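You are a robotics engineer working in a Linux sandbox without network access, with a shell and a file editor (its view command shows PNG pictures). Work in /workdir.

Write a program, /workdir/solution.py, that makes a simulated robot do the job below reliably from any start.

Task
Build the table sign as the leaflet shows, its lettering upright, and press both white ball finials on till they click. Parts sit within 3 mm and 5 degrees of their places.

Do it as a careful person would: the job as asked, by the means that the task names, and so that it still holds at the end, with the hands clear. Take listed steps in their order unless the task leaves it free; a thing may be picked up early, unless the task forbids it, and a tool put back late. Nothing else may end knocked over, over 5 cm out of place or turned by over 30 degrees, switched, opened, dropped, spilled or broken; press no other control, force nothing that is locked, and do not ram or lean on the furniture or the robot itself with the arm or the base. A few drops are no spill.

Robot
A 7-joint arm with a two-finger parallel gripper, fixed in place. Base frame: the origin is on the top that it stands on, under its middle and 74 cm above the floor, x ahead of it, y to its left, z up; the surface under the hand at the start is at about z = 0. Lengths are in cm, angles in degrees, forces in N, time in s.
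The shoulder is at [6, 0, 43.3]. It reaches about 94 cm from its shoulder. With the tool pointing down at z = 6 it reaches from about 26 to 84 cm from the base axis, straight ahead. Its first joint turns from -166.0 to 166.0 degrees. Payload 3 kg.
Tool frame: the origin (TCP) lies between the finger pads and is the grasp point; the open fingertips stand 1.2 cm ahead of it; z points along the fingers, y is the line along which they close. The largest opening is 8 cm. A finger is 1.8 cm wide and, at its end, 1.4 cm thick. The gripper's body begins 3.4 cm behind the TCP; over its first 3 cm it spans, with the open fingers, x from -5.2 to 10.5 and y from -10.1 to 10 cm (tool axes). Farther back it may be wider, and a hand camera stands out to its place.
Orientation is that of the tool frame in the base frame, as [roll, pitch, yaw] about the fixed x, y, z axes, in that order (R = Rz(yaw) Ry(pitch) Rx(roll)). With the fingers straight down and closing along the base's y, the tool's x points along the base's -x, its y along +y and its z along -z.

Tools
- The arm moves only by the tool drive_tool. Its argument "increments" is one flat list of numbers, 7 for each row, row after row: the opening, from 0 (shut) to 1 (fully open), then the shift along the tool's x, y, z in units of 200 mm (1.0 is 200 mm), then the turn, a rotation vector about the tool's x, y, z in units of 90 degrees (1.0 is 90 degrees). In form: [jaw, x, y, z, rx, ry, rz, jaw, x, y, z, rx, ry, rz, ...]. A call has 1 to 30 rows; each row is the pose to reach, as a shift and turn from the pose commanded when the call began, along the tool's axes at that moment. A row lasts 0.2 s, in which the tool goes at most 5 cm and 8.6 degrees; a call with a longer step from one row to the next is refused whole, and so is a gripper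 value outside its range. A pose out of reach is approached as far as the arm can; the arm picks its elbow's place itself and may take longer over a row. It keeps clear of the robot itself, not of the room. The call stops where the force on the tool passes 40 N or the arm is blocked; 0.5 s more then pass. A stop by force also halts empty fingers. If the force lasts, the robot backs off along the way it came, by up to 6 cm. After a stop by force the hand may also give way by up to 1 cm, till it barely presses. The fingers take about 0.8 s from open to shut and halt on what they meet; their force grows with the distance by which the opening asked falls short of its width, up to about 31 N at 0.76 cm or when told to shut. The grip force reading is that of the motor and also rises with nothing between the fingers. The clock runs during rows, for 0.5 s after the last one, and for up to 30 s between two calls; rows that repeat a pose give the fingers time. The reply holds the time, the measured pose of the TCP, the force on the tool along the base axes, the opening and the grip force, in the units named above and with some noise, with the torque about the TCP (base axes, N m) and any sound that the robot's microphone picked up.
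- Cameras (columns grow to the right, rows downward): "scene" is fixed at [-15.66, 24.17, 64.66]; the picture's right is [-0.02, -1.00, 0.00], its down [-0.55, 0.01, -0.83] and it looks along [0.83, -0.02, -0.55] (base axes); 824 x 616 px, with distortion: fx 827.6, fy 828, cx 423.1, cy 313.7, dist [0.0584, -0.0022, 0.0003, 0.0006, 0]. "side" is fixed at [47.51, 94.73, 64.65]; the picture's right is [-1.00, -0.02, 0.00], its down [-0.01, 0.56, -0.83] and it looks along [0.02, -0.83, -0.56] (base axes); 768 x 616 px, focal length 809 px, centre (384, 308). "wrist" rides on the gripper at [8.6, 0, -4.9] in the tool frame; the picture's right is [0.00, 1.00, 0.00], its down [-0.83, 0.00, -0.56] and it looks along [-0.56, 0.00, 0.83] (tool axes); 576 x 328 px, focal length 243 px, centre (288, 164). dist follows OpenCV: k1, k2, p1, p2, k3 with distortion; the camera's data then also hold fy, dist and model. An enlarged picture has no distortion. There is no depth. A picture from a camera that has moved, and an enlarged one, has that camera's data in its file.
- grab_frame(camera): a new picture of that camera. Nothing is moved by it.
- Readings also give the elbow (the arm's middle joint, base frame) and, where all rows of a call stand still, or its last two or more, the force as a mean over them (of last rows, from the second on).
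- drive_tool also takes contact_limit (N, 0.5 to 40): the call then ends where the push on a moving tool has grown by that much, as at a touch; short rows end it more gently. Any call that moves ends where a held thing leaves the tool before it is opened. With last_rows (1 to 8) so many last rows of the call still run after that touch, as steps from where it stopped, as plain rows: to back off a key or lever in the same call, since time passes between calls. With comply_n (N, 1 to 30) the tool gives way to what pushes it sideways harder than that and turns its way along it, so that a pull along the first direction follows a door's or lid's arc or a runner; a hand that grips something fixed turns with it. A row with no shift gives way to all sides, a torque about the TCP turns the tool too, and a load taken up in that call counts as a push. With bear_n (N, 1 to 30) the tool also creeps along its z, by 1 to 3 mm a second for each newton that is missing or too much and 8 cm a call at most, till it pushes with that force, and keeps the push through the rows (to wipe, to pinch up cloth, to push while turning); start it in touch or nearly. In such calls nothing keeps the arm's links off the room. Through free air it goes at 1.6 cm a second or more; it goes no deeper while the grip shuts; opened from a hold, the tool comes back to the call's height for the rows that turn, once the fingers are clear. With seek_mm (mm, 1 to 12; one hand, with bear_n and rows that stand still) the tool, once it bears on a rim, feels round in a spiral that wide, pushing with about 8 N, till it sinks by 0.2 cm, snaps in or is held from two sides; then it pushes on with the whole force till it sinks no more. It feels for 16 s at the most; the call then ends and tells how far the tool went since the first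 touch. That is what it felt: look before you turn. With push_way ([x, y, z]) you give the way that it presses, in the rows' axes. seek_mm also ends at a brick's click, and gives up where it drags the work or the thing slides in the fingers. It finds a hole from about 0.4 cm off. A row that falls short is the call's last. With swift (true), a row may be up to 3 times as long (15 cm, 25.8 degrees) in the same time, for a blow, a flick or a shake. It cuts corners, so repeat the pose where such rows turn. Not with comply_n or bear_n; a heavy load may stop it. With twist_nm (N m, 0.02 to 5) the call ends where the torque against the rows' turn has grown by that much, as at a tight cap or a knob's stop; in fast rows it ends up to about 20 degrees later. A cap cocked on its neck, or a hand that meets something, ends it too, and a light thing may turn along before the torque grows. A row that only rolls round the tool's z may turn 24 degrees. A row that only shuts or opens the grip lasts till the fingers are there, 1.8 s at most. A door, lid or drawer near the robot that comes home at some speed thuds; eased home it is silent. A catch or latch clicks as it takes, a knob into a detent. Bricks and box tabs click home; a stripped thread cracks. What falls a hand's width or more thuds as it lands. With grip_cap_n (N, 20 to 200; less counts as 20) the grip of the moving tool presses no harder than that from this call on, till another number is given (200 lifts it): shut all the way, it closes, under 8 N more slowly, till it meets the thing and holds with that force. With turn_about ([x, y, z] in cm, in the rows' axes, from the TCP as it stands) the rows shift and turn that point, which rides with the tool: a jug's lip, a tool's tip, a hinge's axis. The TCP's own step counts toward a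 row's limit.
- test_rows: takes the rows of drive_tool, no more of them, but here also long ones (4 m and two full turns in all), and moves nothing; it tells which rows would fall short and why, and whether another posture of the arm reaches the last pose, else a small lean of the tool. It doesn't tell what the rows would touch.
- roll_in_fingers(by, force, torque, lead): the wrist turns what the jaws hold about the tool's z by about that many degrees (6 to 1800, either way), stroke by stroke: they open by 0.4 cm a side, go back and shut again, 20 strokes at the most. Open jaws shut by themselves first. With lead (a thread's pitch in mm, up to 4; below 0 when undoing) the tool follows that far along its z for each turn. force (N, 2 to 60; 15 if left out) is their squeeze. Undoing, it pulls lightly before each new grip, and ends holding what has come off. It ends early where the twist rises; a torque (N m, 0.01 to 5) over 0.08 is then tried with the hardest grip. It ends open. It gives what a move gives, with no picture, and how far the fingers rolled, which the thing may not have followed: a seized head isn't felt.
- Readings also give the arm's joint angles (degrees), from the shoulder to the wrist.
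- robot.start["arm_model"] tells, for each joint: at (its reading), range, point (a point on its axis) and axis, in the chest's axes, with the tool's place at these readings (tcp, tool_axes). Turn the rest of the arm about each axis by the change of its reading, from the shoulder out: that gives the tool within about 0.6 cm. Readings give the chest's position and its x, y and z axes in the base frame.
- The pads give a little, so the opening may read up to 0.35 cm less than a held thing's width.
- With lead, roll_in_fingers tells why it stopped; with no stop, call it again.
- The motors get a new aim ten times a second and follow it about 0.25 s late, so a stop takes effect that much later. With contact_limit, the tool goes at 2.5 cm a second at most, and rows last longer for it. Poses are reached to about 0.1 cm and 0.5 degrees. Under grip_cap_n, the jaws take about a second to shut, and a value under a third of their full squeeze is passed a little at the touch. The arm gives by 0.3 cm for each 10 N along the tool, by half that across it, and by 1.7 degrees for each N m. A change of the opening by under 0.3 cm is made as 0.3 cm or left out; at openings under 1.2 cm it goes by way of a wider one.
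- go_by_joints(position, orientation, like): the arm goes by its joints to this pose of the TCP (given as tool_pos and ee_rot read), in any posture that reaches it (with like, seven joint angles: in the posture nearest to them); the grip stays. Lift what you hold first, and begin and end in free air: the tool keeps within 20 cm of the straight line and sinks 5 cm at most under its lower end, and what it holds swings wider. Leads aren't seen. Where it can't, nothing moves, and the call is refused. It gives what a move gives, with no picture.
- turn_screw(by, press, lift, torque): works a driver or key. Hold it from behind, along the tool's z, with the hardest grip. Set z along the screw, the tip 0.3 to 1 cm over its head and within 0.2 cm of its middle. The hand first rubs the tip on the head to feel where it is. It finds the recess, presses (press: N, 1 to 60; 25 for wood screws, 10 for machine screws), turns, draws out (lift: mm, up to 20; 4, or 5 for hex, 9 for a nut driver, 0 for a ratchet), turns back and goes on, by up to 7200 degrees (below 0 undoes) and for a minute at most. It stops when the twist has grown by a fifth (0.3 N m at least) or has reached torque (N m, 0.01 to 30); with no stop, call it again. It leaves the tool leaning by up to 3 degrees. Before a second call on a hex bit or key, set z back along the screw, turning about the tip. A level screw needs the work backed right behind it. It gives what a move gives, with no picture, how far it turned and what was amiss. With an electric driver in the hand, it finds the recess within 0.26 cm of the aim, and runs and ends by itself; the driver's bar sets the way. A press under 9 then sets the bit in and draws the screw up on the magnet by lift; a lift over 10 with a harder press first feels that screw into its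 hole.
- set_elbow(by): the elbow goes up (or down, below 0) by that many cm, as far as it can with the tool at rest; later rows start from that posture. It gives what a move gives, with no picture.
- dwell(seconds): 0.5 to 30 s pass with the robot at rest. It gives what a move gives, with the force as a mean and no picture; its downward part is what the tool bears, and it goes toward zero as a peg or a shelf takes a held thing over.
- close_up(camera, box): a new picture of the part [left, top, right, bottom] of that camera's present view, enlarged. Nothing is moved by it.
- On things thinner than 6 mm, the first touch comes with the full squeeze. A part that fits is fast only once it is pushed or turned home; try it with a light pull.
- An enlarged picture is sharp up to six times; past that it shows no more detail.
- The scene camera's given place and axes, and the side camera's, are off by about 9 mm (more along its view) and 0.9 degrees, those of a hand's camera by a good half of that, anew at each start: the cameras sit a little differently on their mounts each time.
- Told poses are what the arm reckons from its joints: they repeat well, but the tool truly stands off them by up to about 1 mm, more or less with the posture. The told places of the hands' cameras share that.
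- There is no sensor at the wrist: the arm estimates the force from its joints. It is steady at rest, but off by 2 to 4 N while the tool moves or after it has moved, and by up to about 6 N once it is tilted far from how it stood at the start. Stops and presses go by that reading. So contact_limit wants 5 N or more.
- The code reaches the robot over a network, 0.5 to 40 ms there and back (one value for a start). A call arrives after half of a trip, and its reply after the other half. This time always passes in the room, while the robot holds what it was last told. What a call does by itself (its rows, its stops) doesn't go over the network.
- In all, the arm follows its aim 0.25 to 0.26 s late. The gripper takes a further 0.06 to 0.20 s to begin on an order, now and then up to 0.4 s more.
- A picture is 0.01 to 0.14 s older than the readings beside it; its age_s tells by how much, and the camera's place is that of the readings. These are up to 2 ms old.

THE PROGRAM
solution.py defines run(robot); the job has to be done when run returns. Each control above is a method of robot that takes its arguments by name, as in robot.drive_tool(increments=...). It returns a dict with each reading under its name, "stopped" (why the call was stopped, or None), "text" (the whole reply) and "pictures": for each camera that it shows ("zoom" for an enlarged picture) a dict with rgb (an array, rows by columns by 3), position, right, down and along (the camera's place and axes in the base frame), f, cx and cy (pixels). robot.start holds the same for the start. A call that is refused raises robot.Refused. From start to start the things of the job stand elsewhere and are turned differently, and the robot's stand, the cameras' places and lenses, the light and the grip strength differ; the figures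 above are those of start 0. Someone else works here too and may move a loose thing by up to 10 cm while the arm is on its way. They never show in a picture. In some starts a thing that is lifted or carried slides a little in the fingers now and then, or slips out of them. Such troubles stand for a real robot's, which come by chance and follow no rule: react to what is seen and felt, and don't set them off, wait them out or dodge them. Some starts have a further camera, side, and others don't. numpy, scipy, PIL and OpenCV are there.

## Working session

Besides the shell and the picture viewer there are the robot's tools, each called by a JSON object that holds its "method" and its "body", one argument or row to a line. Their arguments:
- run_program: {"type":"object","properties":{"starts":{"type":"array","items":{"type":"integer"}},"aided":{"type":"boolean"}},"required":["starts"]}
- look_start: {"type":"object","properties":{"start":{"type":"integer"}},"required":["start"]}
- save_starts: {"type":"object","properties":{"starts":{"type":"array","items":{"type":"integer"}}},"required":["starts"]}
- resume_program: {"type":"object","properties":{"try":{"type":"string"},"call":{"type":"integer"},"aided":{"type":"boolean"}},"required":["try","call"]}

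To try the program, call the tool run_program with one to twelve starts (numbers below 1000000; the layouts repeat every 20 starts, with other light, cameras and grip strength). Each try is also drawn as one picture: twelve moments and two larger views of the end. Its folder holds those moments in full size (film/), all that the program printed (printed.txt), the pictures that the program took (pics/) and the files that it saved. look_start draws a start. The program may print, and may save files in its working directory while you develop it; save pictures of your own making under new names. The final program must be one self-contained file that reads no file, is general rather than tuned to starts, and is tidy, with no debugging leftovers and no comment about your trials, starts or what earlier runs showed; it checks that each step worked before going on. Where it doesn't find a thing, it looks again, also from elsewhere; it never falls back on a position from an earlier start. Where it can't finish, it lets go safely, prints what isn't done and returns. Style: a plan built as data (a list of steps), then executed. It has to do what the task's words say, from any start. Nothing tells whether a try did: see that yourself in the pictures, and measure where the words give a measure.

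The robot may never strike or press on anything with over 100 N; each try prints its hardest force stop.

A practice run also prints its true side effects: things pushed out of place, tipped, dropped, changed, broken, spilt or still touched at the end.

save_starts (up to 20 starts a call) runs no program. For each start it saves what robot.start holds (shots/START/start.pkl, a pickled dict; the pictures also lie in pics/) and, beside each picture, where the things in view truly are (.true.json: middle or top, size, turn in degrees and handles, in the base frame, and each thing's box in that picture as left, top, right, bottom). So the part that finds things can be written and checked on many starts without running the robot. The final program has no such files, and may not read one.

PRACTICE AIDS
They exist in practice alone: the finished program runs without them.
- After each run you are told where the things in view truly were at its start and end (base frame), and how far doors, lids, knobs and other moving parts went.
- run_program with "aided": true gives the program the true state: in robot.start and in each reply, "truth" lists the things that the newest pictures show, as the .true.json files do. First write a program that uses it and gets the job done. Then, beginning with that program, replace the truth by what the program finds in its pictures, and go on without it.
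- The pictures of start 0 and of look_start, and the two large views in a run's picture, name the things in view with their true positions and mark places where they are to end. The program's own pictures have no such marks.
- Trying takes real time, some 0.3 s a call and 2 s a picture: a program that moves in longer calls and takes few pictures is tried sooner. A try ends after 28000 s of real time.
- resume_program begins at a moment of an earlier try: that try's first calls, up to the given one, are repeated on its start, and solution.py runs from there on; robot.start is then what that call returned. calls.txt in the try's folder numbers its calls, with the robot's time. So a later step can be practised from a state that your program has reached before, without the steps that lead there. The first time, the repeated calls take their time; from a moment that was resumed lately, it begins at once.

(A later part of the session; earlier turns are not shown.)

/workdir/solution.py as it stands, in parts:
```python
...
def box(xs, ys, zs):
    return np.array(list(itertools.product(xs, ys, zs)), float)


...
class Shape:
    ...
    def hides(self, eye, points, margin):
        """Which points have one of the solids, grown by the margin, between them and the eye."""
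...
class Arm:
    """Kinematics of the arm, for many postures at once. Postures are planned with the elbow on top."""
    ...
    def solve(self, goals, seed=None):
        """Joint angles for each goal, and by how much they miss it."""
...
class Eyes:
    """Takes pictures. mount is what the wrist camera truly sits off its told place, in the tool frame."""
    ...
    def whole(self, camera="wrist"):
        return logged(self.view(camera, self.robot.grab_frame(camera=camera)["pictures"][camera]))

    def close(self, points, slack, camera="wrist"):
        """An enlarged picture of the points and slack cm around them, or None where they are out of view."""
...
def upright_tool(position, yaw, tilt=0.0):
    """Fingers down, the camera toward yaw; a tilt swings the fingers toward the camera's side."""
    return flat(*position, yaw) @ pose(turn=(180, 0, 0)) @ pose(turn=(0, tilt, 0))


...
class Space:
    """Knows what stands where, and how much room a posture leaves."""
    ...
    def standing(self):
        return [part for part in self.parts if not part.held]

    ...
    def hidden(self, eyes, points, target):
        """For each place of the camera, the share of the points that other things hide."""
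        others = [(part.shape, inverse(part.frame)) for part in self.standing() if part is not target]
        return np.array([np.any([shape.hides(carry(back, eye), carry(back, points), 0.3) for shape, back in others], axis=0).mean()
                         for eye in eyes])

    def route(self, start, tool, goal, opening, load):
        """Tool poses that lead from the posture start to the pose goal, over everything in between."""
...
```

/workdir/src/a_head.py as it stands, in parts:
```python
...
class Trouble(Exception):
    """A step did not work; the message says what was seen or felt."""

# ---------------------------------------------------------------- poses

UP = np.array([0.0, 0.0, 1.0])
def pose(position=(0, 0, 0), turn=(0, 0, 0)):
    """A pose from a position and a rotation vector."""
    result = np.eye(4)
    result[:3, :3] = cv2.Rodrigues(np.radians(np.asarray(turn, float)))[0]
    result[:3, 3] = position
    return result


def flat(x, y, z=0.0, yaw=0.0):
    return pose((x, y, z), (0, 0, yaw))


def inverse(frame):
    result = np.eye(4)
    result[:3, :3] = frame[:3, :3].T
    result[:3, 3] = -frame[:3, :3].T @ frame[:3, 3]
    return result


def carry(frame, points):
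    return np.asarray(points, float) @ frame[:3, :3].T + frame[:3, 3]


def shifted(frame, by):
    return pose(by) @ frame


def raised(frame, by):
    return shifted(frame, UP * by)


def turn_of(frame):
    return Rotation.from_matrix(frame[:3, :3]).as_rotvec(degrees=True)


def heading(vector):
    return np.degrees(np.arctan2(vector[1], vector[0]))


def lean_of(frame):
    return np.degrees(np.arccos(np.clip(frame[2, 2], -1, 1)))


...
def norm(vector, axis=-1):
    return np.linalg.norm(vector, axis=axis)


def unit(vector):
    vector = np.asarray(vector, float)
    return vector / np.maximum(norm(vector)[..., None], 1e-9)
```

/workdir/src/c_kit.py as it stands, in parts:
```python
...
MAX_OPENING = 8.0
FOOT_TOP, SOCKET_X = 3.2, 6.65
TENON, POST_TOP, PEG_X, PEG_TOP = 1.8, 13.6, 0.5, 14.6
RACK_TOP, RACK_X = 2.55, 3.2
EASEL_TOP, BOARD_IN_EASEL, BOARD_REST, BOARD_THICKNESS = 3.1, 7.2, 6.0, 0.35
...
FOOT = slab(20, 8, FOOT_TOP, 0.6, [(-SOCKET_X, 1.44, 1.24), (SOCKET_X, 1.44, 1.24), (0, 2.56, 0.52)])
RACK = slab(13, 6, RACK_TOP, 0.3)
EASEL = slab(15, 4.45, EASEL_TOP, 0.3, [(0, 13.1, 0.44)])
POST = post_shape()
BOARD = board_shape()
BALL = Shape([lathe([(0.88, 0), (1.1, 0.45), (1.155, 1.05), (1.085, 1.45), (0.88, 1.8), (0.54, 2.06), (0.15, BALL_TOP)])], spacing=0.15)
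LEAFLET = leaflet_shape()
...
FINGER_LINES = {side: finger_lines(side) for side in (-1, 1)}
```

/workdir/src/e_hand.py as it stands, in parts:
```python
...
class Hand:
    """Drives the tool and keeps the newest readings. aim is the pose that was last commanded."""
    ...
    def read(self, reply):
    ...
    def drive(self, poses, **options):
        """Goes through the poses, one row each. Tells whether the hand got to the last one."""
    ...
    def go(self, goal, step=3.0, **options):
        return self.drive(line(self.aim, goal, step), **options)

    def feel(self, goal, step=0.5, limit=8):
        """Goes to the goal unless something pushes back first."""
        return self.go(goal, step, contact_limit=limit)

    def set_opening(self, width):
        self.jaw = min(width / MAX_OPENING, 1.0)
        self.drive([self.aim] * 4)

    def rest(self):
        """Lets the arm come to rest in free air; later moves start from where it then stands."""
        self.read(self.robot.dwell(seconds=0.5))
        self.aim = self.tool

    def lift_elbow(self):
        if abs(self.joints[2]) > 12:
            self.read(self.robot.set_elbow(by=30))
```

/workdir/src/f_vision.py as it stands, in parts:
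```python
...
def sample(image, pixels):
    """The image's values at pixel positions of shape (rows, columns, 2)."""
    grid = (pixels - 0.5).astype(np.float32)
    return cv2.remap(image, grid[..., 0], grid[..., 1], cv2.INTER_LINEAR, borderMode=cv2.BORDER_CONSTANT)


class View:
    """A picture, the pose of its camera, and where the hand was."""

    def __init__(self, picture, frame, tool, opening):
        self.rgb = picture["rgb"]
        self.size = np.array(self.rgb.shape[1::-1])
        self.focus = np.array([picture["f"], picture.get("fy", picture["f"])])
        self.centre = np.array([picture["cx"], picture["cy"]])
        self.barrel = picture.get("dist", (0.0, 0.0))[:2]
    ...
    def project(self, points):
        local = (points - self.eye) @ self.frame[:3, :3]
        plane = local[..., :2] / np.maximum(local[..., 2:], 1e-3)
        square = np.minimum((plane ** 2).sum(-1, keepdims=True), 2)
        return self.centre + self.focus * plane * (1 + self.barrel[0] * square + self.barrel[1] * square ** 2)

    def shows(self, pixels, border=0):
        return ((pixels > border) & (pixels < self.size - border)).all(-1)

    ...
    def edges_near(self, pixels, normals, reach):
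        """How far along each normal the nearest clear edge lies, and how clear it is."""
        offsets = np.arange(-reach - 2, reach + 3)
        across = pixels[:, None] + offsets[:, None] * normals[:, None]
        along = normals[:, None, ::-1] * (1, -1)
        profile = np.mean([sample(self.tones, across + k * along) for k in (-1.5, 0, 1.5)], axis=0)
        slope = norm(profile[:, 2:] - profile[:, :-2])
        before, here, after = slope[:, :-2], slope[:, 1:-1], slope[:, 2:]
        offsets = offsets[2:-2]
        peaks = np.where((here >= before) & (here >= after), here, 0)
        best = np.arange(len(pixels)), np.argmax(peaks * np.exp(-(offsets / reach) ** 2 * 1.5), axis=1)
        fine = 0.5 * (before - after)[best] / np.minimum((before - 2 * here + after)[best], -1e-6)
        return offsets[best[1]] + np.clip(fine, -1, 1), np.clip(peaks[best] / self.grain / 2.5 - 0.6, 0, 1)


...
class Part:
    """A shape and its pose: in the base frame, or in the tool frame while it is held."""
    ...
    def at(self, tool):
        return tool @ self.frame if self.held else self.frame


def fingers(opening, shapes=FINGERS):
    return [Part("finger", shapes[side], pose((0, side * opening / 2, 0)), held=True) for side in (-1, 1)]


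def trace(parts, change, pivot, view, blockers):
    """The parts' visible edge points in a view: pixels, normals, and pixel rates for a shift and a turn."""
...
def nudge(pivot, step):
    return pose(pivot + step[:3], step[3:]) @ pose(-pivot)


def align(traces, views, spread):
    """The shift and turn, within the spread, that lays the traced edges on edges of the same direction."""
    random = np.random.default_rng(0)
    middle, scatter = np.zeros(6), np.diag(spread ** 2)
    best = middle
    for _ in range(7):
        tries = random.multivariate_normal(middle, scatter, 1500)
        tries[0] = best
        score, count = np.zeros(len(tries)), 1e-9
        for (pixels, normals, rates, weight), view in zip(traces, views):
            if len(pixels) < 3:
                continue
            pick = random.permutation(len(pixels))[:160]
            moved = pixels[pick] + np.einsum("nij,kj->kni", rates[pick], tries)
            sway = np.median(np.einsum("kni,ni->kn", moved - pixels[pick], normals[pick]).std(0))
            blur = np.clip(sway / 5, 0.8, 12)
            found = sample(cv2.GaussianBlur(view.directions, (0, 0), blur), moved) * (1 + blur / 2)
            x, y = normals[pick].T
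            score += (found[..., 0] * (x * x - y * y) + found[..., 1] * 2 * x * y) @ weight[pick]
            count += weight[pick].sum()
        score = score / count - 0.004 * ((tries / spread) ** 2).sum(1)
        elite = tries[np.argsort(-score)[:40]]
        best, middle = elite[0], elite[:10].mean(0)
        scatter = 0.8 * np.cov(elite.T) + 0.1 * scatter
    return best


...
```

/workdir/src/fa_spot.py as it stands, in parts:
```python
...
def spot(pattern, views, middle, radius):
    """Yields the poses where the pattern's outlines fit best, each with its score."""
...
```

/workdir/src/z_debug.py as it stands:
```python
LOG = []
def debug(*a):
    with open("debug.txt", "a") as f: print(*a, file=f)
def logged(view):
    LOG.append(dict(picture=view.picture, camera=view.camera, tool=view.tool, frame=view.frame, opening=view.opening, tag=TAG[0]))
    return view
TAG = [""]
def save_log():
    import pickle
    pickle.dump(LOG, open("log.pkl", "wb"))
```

```bash
cd /workdir && python3 - <<'EOF'
s=open('src/f_vision.py').read()
a=s.index('def align')
s=s[:a]+'''def align(traces, views, spread, random):
    """The shift and turn, within the spread, that lays the traced edges on edges of the same direction."""
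    middle, scatter = np.zeros(6), np.diag(spread ** 2)
    best = middle
    for _ in range(7):
        tries = random.multivariate_normal(middle, scatter, 1500)
        tries[0] = best
        score, count = np.zeros(len(tries)), 1e-9
        for (pixels, normals, rates, weight), view in zip(traces, views):
            if len(pixels) < 3:
                continue
            pick = random.permutation(len(pixels))[:160]
            moved = pixels[pick] + np.einsum("nij,kj->kni", rates[pick], tries)
            sway = np.median(np.einsum("kni,ni->kn", moved - pixels[pick], normals[pick]).std(0))
            blur = np.clip(sway / 5, 0.8, 12)
            found = sample(cv2.GaussianBlur(view.directions, (0, 0), blur), moved) * (1 + blur / 2)
            score += (found * doubled(normals[pick])).sum(-1) @ weight[pick]
            count += weight[pick].sum()
        score = score / count - 0.004 * ((tries / spread) ** 2).sum(1)
        elite = tries[np.argsort(-score)[:40]]
        best, middle = elite[0], elite[:10].mean(0)
        scatter = 0.8 * np.cov(elite.T) + 0.1 * scatter
    return best


def fit(parts, views, spread, blockers=(), pivot=None):
    """Fits parts, as one rigid body, to the edges in the views.

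    spread tells how far it may be off: along and about the axes of the frame that it is given in.
    Returns the change of pose and the share of its visible edges that the pictures confirm.
    """
    spread = np.array(spread, float)
    pivot = parts[0].frame[:3, 3] if pivot is None else np.array(pivot, float)

    def traced(total):
        return [trace(parts, nudge(pivot, total), pivot + total[:3], view, blockers) for view in views]

    def refine(total):
        for reach in (7, 5, 4, 3, 3):
            rows = [(np.einsum("ni,nij->nj", normals, rates), *view.edges_near(pixels, normals, reach), weight,
                     norm(rates[:, 0, :3]))
                    for (pixels, normals, rates, weight), view in zip(traced(total), views) if len(pixels)]
            if sum(len(row[0]) for row in rows) < 20:
                return np.eye(4), 0.0
            rates, gaps, clear, weight, scale = (np.concatenate(column) for column in zip(*rows))
            step = np.zeros(6)
            for _ in range(5):
                left = gaps - rates @ step
                trust = 0.3 * weight * clear / (1 + (left / (reach / 4)) ** 2)
                square = (rates.T * trust) @ rates + np.diag(spread ** -2)
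                step = np.linalg.solve(square, (rates.T * trust) @ gaps - total / spread ** 2)
            total = total + step
        confirmed = np.minimum(3 * clear, 1) / (1 + (left / np.clip(0.025 * scale, 1.3, 2.5)) ** 4)
        return nudge(pivot, total), float(np.average(confirmed, weights=weight))

    random, first = np.random.default_rng(0), traced(np.zeros(6))
    best = refine(np.zeros(6))
    for _ in range(3):
        best = max(best, refine(align(first, views, spread, random)), key=lambda result: result[1])
        if best[1] > 0.85:
            break
    return best
'''
s=s.replace('''        return offsets[best[1]] + np.clip(fine, -1, 1), np.clip(peaks[best] / self.grain / 2.5 - 0.6, 0, 1)
''','''        gaps = offsets[best[1]] + np.clip(fine, -1, 1)
        found = sample(self.directions, across[best[0], best[1] + 2][None])[0]
        parallel = (unit(found) * doubled(normals)).sum(1) > 0.6
        return gaps, parallel * np.clip(peaks[best] / self.grain / 2.5 - 0.6, 0, 1)
''')
s=s.replace('''class View:''','''def doubled(normals):
    """Directions as doubled angles, so that opposite ones are equal."""
    x, y = normals.T
    return np.c_[x * x - y * y, 2 * x * y]


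class View:''')
open('src/f_vision.py','w').write(s)

s=open('src/e_hand.py').read()
a=s.index('    def lift_elbow')
s=s[:a]+'''    def swing(self, goal, joints):
        """Goes to the goal by the joints, ending in the posture nearest to the given one."""
        angles = Rotation.from_matrix(goal[:3, :3]).as_euler("xyz", degrees=True)
        self.read(self.robot.go_by_joints(position=goal[:3, 3].tolist(), orientation=angles.tolist(), like=joints.tolist()))
        self.rest()
'''
open('src/e_hand.py','w').write(s)
EOF
cat > src/i_scout.py <<'EOF'


# ---------------------------------------------------------------- getting about and looking

SURVEY_HEIGHT = 42.0


def on_table(shift, turn):
    """The spread of a thing that stands level at a known height."""
    return shift, shift, 0.02, 0.01, 0.01, turn


class Scout:
    """Moves the arm about in free air, and finds and measures things."""

    def __init__(self, robot):
        self.hand, self.arm = Hand(robot), Arm(robot.start)
        self.eyes, self.space = Eyes(robot, self.hand), Space(self.arm)
        self.space.sites.append(self.hand.tool[:2, 3])
        self.bearing = heading(self.hand.tool[:3, 3] - self.arm.base)

    def named(self, name):
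        return [part for part in self.space.parts if part.name == name]

    def load(self):
        return next((part for part in self.space.parts if part.held), None)

    def sign(self):
        return self.named("foot") + [part for part in self.space.parts if part.mounted]

    def check_grip(self):
        part = self.load()
        if part and self.hand.opening < KINDS[part.name].width - 0.2:
            part.held = False
            self.space.parts.remove(part)
            debug("LOST", part.name, truth("", "scene"))  # DEBUG
            raise Lost(f"the {part.name} is not in the fingers", part, self.hand.tool @ part.frame)

    def rise(self, height):
        if self.hand.tool[2, 3] < height - 1:
            self.hand.go(raised(self.hand.aim, height - self.hand.aim[2, 3]))
        self.hand.rest()

    def unfold(self):
        """Brings the elbow on top, which the planned postures count on."""
        self.rise(SURVEY_HEIGHT)
        goal = self.vantage(self.bearing, 38)
        joints = self.arm.solve([goal])[0][0]
        self.hand.swing(goal, joints)

    def travel(self, goal):
        hand = self.hand
        for tried in range(2):
            if tried or abs(np.sin(np.radians(hand.joints[1])) * hand.joints[2]) > 25:
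                self.unfold()
            there = hand.drive(self.space.route(hand.joints, hand.aim, goal, hand.opening, self.load()))
            stopped = hand.stopped
            hand.rest()
            self.check_grip()
            if there:
                hand.go(goal)
                return hand.rest()
            if stopped and "force" in stopped:
                break
        raise Trouble(f"the arm did not get there ({stopped})")

    def pictures(self, part, *spots, slack=0.7):
        """Enlarged pictures of some spots on a part, or of all of it."""
        frame = part.at(self.hand.tool)
        TAG[0] = part.name + ("-held" if part.held else "")  # DEBUG
        views = [self.eyes.close(carry(frame, spot), slack) for spot in spots or [part.shape.corners]]
        return [view for view in views if view]

    def compare(self, parts, views, spread):
        others = [part for part in self.space.parts if part not in parts] + fingers(self.hand.opening)
        change, quality = fit(parts, views, spread, others, (0, 0, 0.4) if parts[0].held else None)
        debug("fit", [p.name for p in parts], "held" * parts[0].held, "q %.2f" % quality, np.round((change @ parts[0].frame - parts[0].frame)[:3, 3], 2), np.round(turn_of(change), 1), "->", show((self.hand.tool if parts[0].held else np.eye(4)) @ change @ parts[0].frame), "L%d" % len(LOG))  # DEBUG
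        return change, quality

    def measure(self, parts, views, spread, least=0.6):
        """Moves the parts to where the views show them. Tells whether they do show them."""
        change, quality = self.compare(parts, views, spread)
        if quality >= least:
            for part in parts:
                part.frame = change @ part.frame
        return quality >= least

    def calibrate(self):
        """Learns how the wrist camera sits, from its view of the fingers."""
        hand, eyes = self.hand, self.eyes
        hand.set_opening(MAX_OPENING)
        eyes.mount = np.eye(4)
        views = [view for finger in fingers(hand.opening) for view in self.pictures(finger, finger.shape.solids[0], slack=0.5)]
        change, quality = fit(fingers(hand.opening, FINGER_LINES), views, (0.6, 0.4, 0.6, 0.5, 0.5, 0.5), (), eyes.seat[:3, 3])
        debug("mount q", quality)  # DEBUG
        eyes.mount = inverse(change)
        return quality > 0.8

    def vantage(self, bearing, radius, turn=0, tilt=10):
        """A high pose from which the wrist camera looks outward over the table."""
        bearing = np.clip(bearing, -120, 120)
        outward = flat(0, 0, 0, bearing)[:3, 0]
        self.space.sites.append((self.arm.base + (radius - 4) * outward)[:2])
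        return upright_tool(self.arm.base + radius * outward + UP * SURVEY_HEIGHT, bearing + 180 + turn, tilt)

    def overhead(self, point, turn=0):
        """A high pose from which the wrist camera looks down at a point."""
        way = point[:2] - self.arm.base[:2]
        return self.vantage(heading(way), np.clip(norm(way), 30, 66), turn, 22)

    def tour(self, near=None):
        """Moves from one vantage to the next and yields the view from each."""
        def stops():
            if near is not None:
                yield from (self.overhead(near, turn) for turn in (0, 80, -80))
            yield from (self.vantage(self.bearing + aside, 38, -aside / 2) for aside in (0, -28, 28))
            for part in self.named("rack") + self.named("easel") + self.named("foot"):
                yield from (self.overhead(part.frame[:3, 3], turn) for turn in (70, -70))
            yield from (self.vantage(self.bearing + aside, 34) for aside in (-60, 60, -100, 100))

        for goal in stops():
            if self.space.costs([[goal]], self.hand.opening)[0][0] < 100:
                self.travel(goal)
                TAG[0] = "wide"  # DEBUG
                yield self.eyes.whole()

    def spots(self, name, view, least, moved=()):
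        """The likeliest places of a thing in a view, leaving out those where something else is known to be."""
        others = [part for part in self.space.standing() if part not in moved]
        found = spot(PATTERNS[name], [view], self.arm.base, 92)
        for frame, score in itertools.islice(found, 8):
            top = carry(frame, UP[None] * PATTERNS[name].outlines[0][0])
            taken = any(part.shape.hides(carry(inverse(part.frame), view.eye), carry(inverse(part.frame), top), 0)[0]
                        for part in others)
            if score > least and not taken:
                debug("spot", name, show(frame), round(score, 2))  # DEBUG
                yield frame

    def recognise(self, name, view):
        """Looks for a thing in the view from where the hand stands, and confirms it in an enlarged picture."""
        for frame in itertools.islice(self.spots(name, view, 0.62 if name == "finial" else 0.45), 3):
            parts = [Part(label, shape, frame @ place) for label, shape, place in GROUPS[name]]
            points = np.vstack([carry(part.frame, part.shape.corners) for part in parts])
            if view.shows(view.project(points)).mean() > 0.6:
                views = [self.eyes.close(points, 1.5)]
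                if self.measure(parts, views, on_table(0.4, 0.01 if name == "finial" else 2.5), 0.7):
                    self.space.parts += parts
                    self.space.sites.append(frame[:2, 3])
                    for post in parts[1:] if name == "rack" else ():
                        self.check_groove(post, views)
                    return True
        return False

    def check_groove(self, post, views):
        """Turns the post round if the views fit that better. Tells whether it did."""
        ways = [post.frame, post.frame @ flat(0, 0, 0, 180)]
        qualities = []
        for post.frame in ways:
            qualities.append(self.compare([post], views, on_table(0.1, 0.5))[1])
        turned = qualities[1] > qualities[0]
        post.frame = ways[int(turned)]
        return turned

    def find_leaflets(self, views):
        for frame, _ in itertools.islice(spot(PATTERNS["leaflet"], views, self.arm.base, 115), 4):
            leaflet = Part("leaflet", LEAFLET, frame)
            if self.measure([leaflet], views, on_table(1.2, 2), 0.55):
                if all(norm((leaflet.frame - other.frame)[:2, 3]) > 20 for other in self.named("leaflet")):
                    self.space.parts.append(leaflet)

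    def survey(self):
        """Finds the foot, both stands with what they hold, and the leaflets."""
        scene = self.eyes.whole("scene")
        sight = scene.eye - scene.frame[:3, 2] * scene.eye[2] / scene.frame[2, 2]
        foot = next(self.spots("foot", scene, 0.58), pose(sight))
        self.bearing = heading(foot[:3, 3] - self.arm.base)
        self.unfold()
        views, calibrated = [], False
        for view in self.tour():
            if not calibrated:
                calibrated = self.calibrate()
                view = self.eyes.whole()
                if not calibrated:
                    continue
            views.append(view)
            missing = [name for name in ("foot", "rack", "easel") if not (self.named(name) or self.recognise(name, view))]
            if len(views) >= 3 and not missing:
                self.find_leaflets(views)
                if self.named("leaflet") or len(views) > 6:
                    return
        raise Trouble(f"the {' and the '.join(missing)} could not be found" if views else "the fingers are not seen")

    def find_finial(self, near=None):
        for view in self.tour(near):
            if self.recognise("finial", view):
                return
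        raise Trouble("no loose finial could be found")

    def find_sign(self):
        """Finds the foot, with all that it carries, after it was moved."""
        sign = self.sign()
        old = sign[0].frame
        for view in self.tour(old[:3, 3]):
            for frame in itertools.islice(self.spots("foot", view, 0.4, sign), 2):
                if frame[:3, 0] @ old[:3, 0] < 0:
                    frame = frame @ flat(0, 0, 0, 180)
                change = frame @ inverse(sign[0].frame)
                for part in sign:
                    part.frame = change @ part.frame
                if self.measure(sign, self.pictures(sign[0], slack=2), on_table(0.4, 2.5), 0.7):
                    self.space.sites.append(frame[:2, 3])
                    return
                change = old @ inverse(frame)
                for part in sign:
                    part.frame = change @ part.frame
        raise Trouble("the foot could not be found again")
EOF
cat >> src/c_kit.py <<'EOF'

GROUPS = {
    "foot": [("foot", FOOT, np.eye(4))],
    "rack": [("rack", RACK, np.eye(4))] + [("post", POST, flat(x, 0, 0.7)) for x in (-RACK_X, RACK_X)],
    "easel": [("easel", EASEL, np.eye(4)), ("board", BOARD, flat(0, 0, BOARD_IN_EASEL))],
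    "finial": [("finial", BALL, np.eye(4))],
}
EOF
cat > src/j_build.py <<'EOF'


# ---------------------------------------------------------------- building

TILTS = (0, -10, 10, -20, 20, -30, 30)

Kind = namedtuple("Kind", "width opening grips host seats tip entry push")
"""How a part is handled: its width in the fingers and their opening round it; the tool's possible poses on it;
what takes it, and its places there; its leading point; how far above its place that meets the host; the last push."""


def finial_grip(yaw, tilt):
    lowest = 1.2 * np.cos(np.radians(tilt)) + 0.9 * abs(np.sin(np.radians(tilt)))
    return upright_tool((0, 0, lowest + 0.22), yaw, tilt)


KINDS = {
    "post": Kind(1.8, 4.2, [upright_tool((0, 0, 12.6), yaw, tilt) for yaw in range(0, 360, 90) for tilt in TILTS], "foot",
                 [flat(SOCKET_X, 0, FOOT_TOP - TENON), flat(-SOCKET_X, 0, FOOT_TOP - TENON, 180)], (0, 0, 0), TENON, 12),
    "board": Kind(BOARD_THICKNESS, 2.5, [upright_tool((0, 0, 4.3), yaw, tilt) for yaw in (0, 180) for tilt in TILTS], "foot",
                  [flat(0, 0, FOOT_TOP + BOARD_REST, yaw) for yaw in (0, 180)], (0, 0, -2), 11.0, 8),
    "finial": Kind(2.2, 4.2, [finial_grip(yaw, tilt) for yaw in range(0, 360, 30) for tilt in TILTS], "post",
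                   [flat(PEG_X, 0, POST_TOP, yaw) for yaw in range(0, 360, 30)], (0, 0, 0), 1.0, 30),
}


class Builder(Scout):
    """Picks the parts up and mounts them."""

    def places(self, name):
        """The free places for a kind of part: the host and the pose on it."""
        kind = KINDS[name]
        taken = [part.frame[:3, 3] for part in self.named(name) if part.mounted]
        return [(host, seat) for host in self.named(kind.host) for seat in kind.seats
                if all(norm((host.frame @ seat)[:3, 3] - point) > 3 for point in taken)]

    def place_costs(self, name, grips):
        """For each free place and each grip, what it costs to mount the part there."""
        kind, places = KINDS[name], self.places(name)
        costs = []
        for host, group in itertools.groupby(places, key=lambda place: place[0]):
            tools = [host.frame @ seat @ grip for _, seat in group for grip in grips]
            costs.append(self.space.costs([[raised(tool, kind.entry + 3), tool] for tool in tools], kind.opening, host)[0])
        return places, np.concatenate(costs).reshape(len(places), -1)

    def best_grip(self, parts):
        """The part and the grip on it that suit both the picking and the mounting best."""
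        name, kind = parts[0].name, KINDS[parts[0].name]
        later = self.place_costs(name, kind.grips)[1].min(0)
        ways = []
        for part in parts:
            tools = [part.frame @ grip for grip in kind.grips]
            eyes = [(raised(tool, 6) @ self.eyes.seat)[:3, 3] for tool in tools]
            costs = self.space.costs([[raised(tool, 6), tool] for tool in tools], kind.opening, part)[0]
            costs += 30 * self.space.hidden(eyes, carry(part.frame, part.shape.middle[None]), part)
            costs += np.array([180 - lean_of(tool) for tool in tools]) ** 2 / 120
            ways += zip(costs + later, itertools.repeat(part), kind.grips)
        cost, part, grip = min(ways, key=lambda way: way[0])
        debug("best grip", name, round(cost, 1), show(grip))  # DEBUG
        if cost > 400:
            raise Trouble(f"the hand has no room to take and mount the {name}")
        return part, grip

    def see_loose(self, part):
        """Measures a part from just above it."""
        if part.name == "post":
            views = self.pictures(part, POST.corners, POST_HEAD)
            return self.measure([part], views, on_table(0.25, 1)) and not self.check_groove(part, views[1:])
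        return self.measure([part], self.pictures(part), on_table(0.25, 1 if part.name == "board" else 0.01), 0.55)

    def see_held(self, part):
        """Measures how a part sits in the fingers."""
        self.check_grip()
        if part.name == "post":
            views, play = self.pictures(part, POST.solids[0], POST.solids[1], POST_HEAD, slack=0.5), (0.4, 0.03, 0.4, 0.2, 4, 0.3)
        elif part.name == "board":
            near = np.sign(carry(inverse(part.frame), self.eyes.seat[:3, 3])[0])
            views, play = self.pictures(part, *BOARD_EDGE * (near, 1, 1), slack=0.3), (0.4, 0.03, 0.4, 0.2, 4, 0.3)
        else:
            views, play = self.pictures(part, slack=0.3), (0.2, 0.03, 0.2, 0.2, 1, 0.01)
        seen = self.measure([part], views, play)
        debug("TRUTH", truth(part.name))  # DEBUG
        if not seen:
            raise Trouble(f"the {part.name} does not sit in the fingers as expected")

    def pick(self, name):
        hand, kind = self.hand, KINDS[name]
        for _ in range(4):
            if name == "finial" and all(part.mounted for part in self.named(name)):
                self.find_finial()
            part, grip = self.best_grip([part for part in self.named(name) if not part.mounted])
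            hand.set_opening(kind.opening)
            self.travel(raised(part.frame @ grip, 6))
            if self.see_loose(part):
                break
            debug("NOT SEEN", truth(name))  # DEBUG
            if name == "finial":
                self.space.parts.remove(part)
                self.find_finial(part.frame[:3, 3])
        else:
            raise Trouble(f"the {name} is not where it was seen")
        goal = part.frame @ grip
        hand.go(raised(goal, 4))
        if not hand.feel(goal):
            raise Trouble(f"the fingers met something on the way to the {name}")
        hand.rest()
        hand.go(goal)
        hand.set_opening(0)
        part.frame, part.held = inverse(hand.tool) @ part.frame, True
        self.check_grip()
        hand.go(raised(hand.aim, 5), 1.0)
        hand.rest()
        self.see_held(part)

    def see_sign(self, spread):
        sign = self.sign()
        seen = self.measure(sign, self.pictures(sign[0]), spread)
        debug("TRUTH", truth("foot"))  # DEBUG
        return seen

    def bring(self, part):
        """Carries the held part to just above a free place, and returns that."""
        for _ in range(3):
            places, costs = self.place_costs(part.name, [inverse(part.frame)])
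            if costs.min() > 400:
                raise Trouble(f"the hand has no room to mount the {part.name}")
            host, seat = places[costs.argmin()]
            place = host.frame @ seat
            self.travel(raised(place, 20 - carry(place, part.shape.corners)[:, 2].min()) @ inverse(part.frame))
            if self.see_sign(on_table(0.5, 1.5)):
                return host, seat
            self.find_sign()
        raise Trouble("the foot is not where it was seen")

    def lower(self, part, place, height, step, limit):
        """Lowers the held part without turning it, steering its leading point to the height above its place."""
        hand, tip = self.hand, KINDS[part.name].tip
        hand.aim = hand.tool
        way = carry(raised(place, height), tip) - carry(part.at(hand.tool), tip)
        free = hand.feel(shifted(hand.aim, way), step, limit)
        self.check_grip()
        debug("lower to", height, "free", free, "left", np.round(carry(part.at(hand.tool), tip) - carry(place, tip), 2), np.round(turn_of(inverse(place) @ part.at(hand.tool)), 1))  # DEBUG
        return free

    def height(self, part, place):
        return (part.at(self.hand.tool) - place)[2, 3]

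    def mount(self, part):
        hand, kind = self.hand, KINDS[part.name]
        host, seat = self.bring(part)
        for aside in ((0, 0), (0, 0), (0.07, 0), (-0.07, 0), (0, 0.07), (0, -0.07)):
            hand.go(raised(host.frame @ seat, kind.entry + 1.3) @ inverse(part.frame), 1.5)
            hand.rest()
            self.see_held(part)
            if not self.see_sign(on_table(0.2, 0.5)):
                raise Trouble("the foot is not where it was seen")
            if host.mounted and not self.measure([host], self.pictures(host, POST_HEAD, slack=0.4), on_table(0.15, 0.5)):
                raise Trouble("the peg is not seen")
            place = host.frame @ seat @ flat(*aside)
            hand.go(raised(place, kind.entry + 1.0) @ inverse(part.frame))
            hand.rest()
            heights = [kind.entry + 0.6, kind.entry + 0.25, *np.arange(kind.entry - 0.5, 0.6, -1.5), -0.8]
            for height in heights:
                if not self.lower(part, place, height, 0.15 if abs(height - kind.entry) < 1 else 0.3, 8):
                    break
            if self.height(part, place) < 0.7:
                break
            hand.go(raised(hand.aim, 0.5))
        else:
            raise Trouble(f"the {part.name} does not go in")
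        self.lower(part, place, self.height(part, place) - 1.5, 0.1, kind.push)
        self.check_grip()
        part.frame, part.held, part.mounted = host.frame @ seat, False, True
        hand.set_opening(kind.opening)
        hand.go(raised(hand.aim, 6), 1.5)
        hand.rest()
        self.measure([part], self.pictures(part), (0.2, 0.2, 0.05, 0.01, 0.01, 0.5))
        debug("TRUTH", truth(part.name))  # DEBUG

    def add(self, name):
        if not self.load():
            self.pick(name)
        self.mount(self.load())

    def clear(self):
        self.rise(36)


# ---------------------------------------------------------------- the plan

Step = namedtuple("Step", "goal action arguments")

PLAN = [
    Step("find the parts", Builder.survey, ()),
    Step("stand the first post in the foot", Builder.add, ("post",)),
    Step("stand the second post in the foot", Builder.add, ("post",)),
    Step("slide the board down the grooves", Builder.add, ("board",)),
    Step("press the first finial on", Builder.add, ("finial",)),
    Step("press the second finial on", Builder.add, ("finial",)),
    Step("take the hand away", Builder.clear, ()),
]


def run(robot):
    start_debug(robot)  # DEBUG
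    builder = Builder(robot)
    for step in PLAN:
        debug("=====", step.goal)  # DEBUG
        try:
            step.action(builder, *step.arguments)
        except Trouble as trouble:
            print("TROUBLE", step.goal, trouble.args[0])
            robot.dwell(seconds=2); debug("TROUBLE", trouble.args[0], truth("", "scene"))  # DEBUG
            break
    save_log()  # DEBUG
EOF
python3 - <<'EOF'
s=open('/workdir/src/a_head.py').read()
s=s.replace('''# ---------------------------------------------------------------- poses''','''class Lost(Trouble):
    """A part has left the fingers."""


# ---------------------------------------------------------------- poses''')
open('/workdir/src/a_head.py','w').write(s)
s=open('/workdir/src/c_kit.py').read()
s=s.replace("GROUPS = {",'''POST_HEAD = box((-1.1, 1.1), (-0.9, 0.9), (POST_TOP - 1.5, PEG_TOP))
BOARD_EDGE = np.array([[(6, 0, -3.8), (6, 0, 3.8)], [(6, 0, 3.8), (5.3, 0, 5.3)],
                       [(5.3, 0, 5.3), (3.8, 0, 6)], [(3.8, 0, 6), (1, 0, 5.6)]])

GROUPS = {''')
open('/workdir/src/c_kit.py','w').write(s)
EOF
cat >> src/z_debug.py <<'EOF'
ROBOT = []
def start_debug(robot):
    ROBOT.append(robot)
def truth(name, cam="wrist"):
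    robot = ROBOT[0]
    if "truth" not in robot.start: return ""
    name = dict(board="chalk").get(name, name)
    return [(t["name"].split()[-1][-5:], t["centre"], t["yaw"], t["tilt"]) for t in robot.grab_frame(camera=cam)["truth"] if name in t["name"] and "letter" not in t["name"]]
def show(f): return np.round(f[:3, 3], 2).tolist(), np.round(turn_of(f), 1).tolist()
EOF
cat > build.sh <<'EOF'
#!/bin/bash
cd /workdir; cat src/z_debug.py $(LC_ALL=C ls src/[a-w]*_*.py) > solution.py; python3 -m py_compile solution.py && python3 -c "exec(open('solution.py').read())"
EOF
chmod +x build.sh; ./build.sh; LC_ALL=C ls src
```

```text
a_head.py
b_shape.py
c_kit.py
d_arm.py
e_hand.py
f_vision.py
fa_spot.py
g_eyes.py
h_space.py
i_scout.py
j_build.py
z_debug.py
```

{"method": "run_program", "body": {
  "starts": [0,3,14,15],
  "aided": true
}}

```text
start 0: the program ran to its end; ended at 68 s after 30 calls; force stops 0; side effects: none; picture: runs/011_start0/film.png
truly, at the start (base frame, cm): terrazzo sign foot middle [52.2, 25.7, 1.6], turned 105.0 degrees; grooved post middle [69.2, 40.4, 8.0], turned -45.0 degrees; grooved post middle [73.7, 35.9, 8.0], turned -45.0 degrees; treats chalkboard middle [52.7, 6.7, 7.2], turned -135.0 degrees; white ball finial middle [39.9, 17.5, 1.1], turned 147.0 degrees; white ball finial middle [67.5, 28.8, 1.1], turned 121.0 degrees; leaflet middle [77.7, 8.7, 13.3], turned -132.0 degrees; pink letter block middle [31.3, -4.5, 1.5], turned -135.0 degrees; red letter block middle [27.4, -9.0, 1.5], turned 45.0 degrees; yellow letter block middle [26.9, 0.7, 1.5], turned -45.0 degrees; leaflet middle [37.7, -39.2, 13.3], turned -135.0 degrees; purple letter block middle [22.8, -4.1, 1.5], turned -135.0 degrees
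truly, at the end (base frame, cm): terrazzo sign foot middle [52.2, 25.7, 1.6], turned 105.0 degrees; grooved post middle [69.2, 40.4, 8.0], turned -45.0 degrees; grooved post middle [73.7, 35.9, 8.0], turned -45.0 degrees; treats chalkboard middle [52.7, 6.7, 7.2], turned -135.0 degrees; white ball finial middle [39.9, 17.5, 1.1], turned 147.0 degrees; white ball finial middle [67.5, 28.8, 1.1], turned 121.0 degrees
TROUBLE stand the first post in the foot there is no free way for the arm

start 3: the program ran to its end; ended at 327 s after 258 calls; force stops 0; side effects: none; picture: runs/011_start3/film.png
truly, at the start (base frame, cm): terrazzo sign foot middle [30.7, 64.5, 1.6], turned 93.0 degrees; grooved post middle [15.3, 67.5, 8.0], turned 0.0 degrees; grooved post middle [21.7, 67.5, 8.0], turned 0.0 degrees; treats chalkboard middle [27.5, 32.0, 7.2], turned -90.0 degrees; white ball finial middle [14.3, 40.9, 1.1], turned -5.0 degrees; white ball finial middle [22.1, 47.6, 1.1], turned -110.0 degrees
truly, at the end (base frame, cm): terrazzo sign foot middle [30.7, 64.5, 1.6], turned 93.0 degrees; grooved post middle [30.3, 71.2, 8.7], turned 92.0 degrees; grooved post middle [31.0, 57.9, 8.7], turned -85.0 degrees; treats chalkboard middle [30.6, 64.6, 9.2], turned -87.0 degrees; white ball finial middle [30.3, 71.7, 16.1], turned -129.0 degrees; white ball finial middle [31.1, 57.4, 16.1], turned -162.0 degrees; leaflet middle [49.3, 66.7, 13.3], turned -92.0 degrees

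start 14: the program crashed; ended at 4 s after 4 calls; force stops 0; side effects: none; picture: runs/011_start14/film.png
truly, at the start (base frame, cm): terrazzo sign foot middle [13.2, 44.3, 1.6], turned -160.0 degrees; grooved post middle [15.3, 77.5, 8.0], turned 0.0 degrees; grooved post middle [21.7, 77.5, 8.0], turned 0.0 degrees; treats chalkboard middle [27.5, 42.0, 7.2], turned -90.0 degrees; white ball finial middle [10.3, 80.2, 1.1], turned -124.0 degrees; white ball finial middle [1.4, 54.8, 1.1], turned 15.0 degrees
truly, at the end (base frame, cm): terrazzo sign foot middle [13.2, 44.3, 1.6], turned -160.0 degrees; grooved post middle [15.3, 77.5, 8.0], turned 0.0 degrees; grooved post middle [21.7, 77.5, 8.0], turned 0.0 degrees; treats chalkboard middle [27.5, 42.0, 7.2], turned -90.0 degrees; white ball finial middle [10.3, 80.2, 1.1], turned -124.0 degrees; white ball finial middle [1.4, 54.8, 1.1], turned 15.0 degrees
Traceback (most recent call last):
  File "solution.py", line 1273, in run
    step.action(builder, *step.arguments)
    ~~~~~~~~~~~^^^^^^^^^^^^^^^^^^^^^^^^^^
  File "solution.py", line 1024, in survey
    self.unfold()
    ~~~~~~~~~~~^^
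  File "solution.py", line 896, in unfold
    self.hand.swing(goal, joints)
    ~~~~~~~~~~~~~~~^^^^^^^^^^^^^^
  File "solution.py", line 428, in swing
    self.read(self.robot.go_by_joints(position=goal[:3, 3].tolist(), orientation=angles.tolist(), like=joints.tolist()))
              ~~~~~~~~~~~~~~~~~~~~~~~^^^^^^^^^^^^^^^^^^^^^^^^^^^^^^^^^^^^^^^^^^^^^^^^^^^^^^^^^^^^^^^^^^^^^^^^^^^^^^^^^^
Refused: it found no way there; nothing moved

start 15: the program ran to its end; ended at 88 s after 44 calls; force stops 0; side effects: sign post is still touched; picture: runs/011_start15/film.png
truly, at the start (base frame, cm): terrazzo sign foot middle [14.0, 46.7, 1.6], turned 175.0 degrees; grooved post middle [15.3, 62.5, 8.0], turned 0.0 degrees; grooved post middle [21.7, 62.5, 8.0], turned 0.0 degrees; treats chalkboard middle [27.5, 27.0, 7.2], turned -90.0 degrees; white ball finial middle [29.1, 47.8, 1.1], turned 19.0 degrees; white ball finial middle [-0.6, 45.0, 1.1], turned -21.0 degrees
truly, at the end (base frame, cm): terrazzo sign foot middle [14.0, 46.7, 1.6], turned 175.0 degrees; grooved post middle [15.3, 62.5, 8.0], turned 0.0 degrees; grooved post middle [21.7, 62.5, 9.2], turned 0.0 degrees; treats chalkboard middle [27.5, 27.0, 7.2], turned -90.0 degrees; white ball finial middle [29.1, 47.8, 1.1], turned 19.0 degrees; white ball finial middle [-0.6, 45.0, 1.1], turned -21.0 degrees; leaflet middle [47.0, 50.4, 13.3], turned -98.0 degrees
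TROUBLE stand the first post in the foot the post is not in the fingers
```

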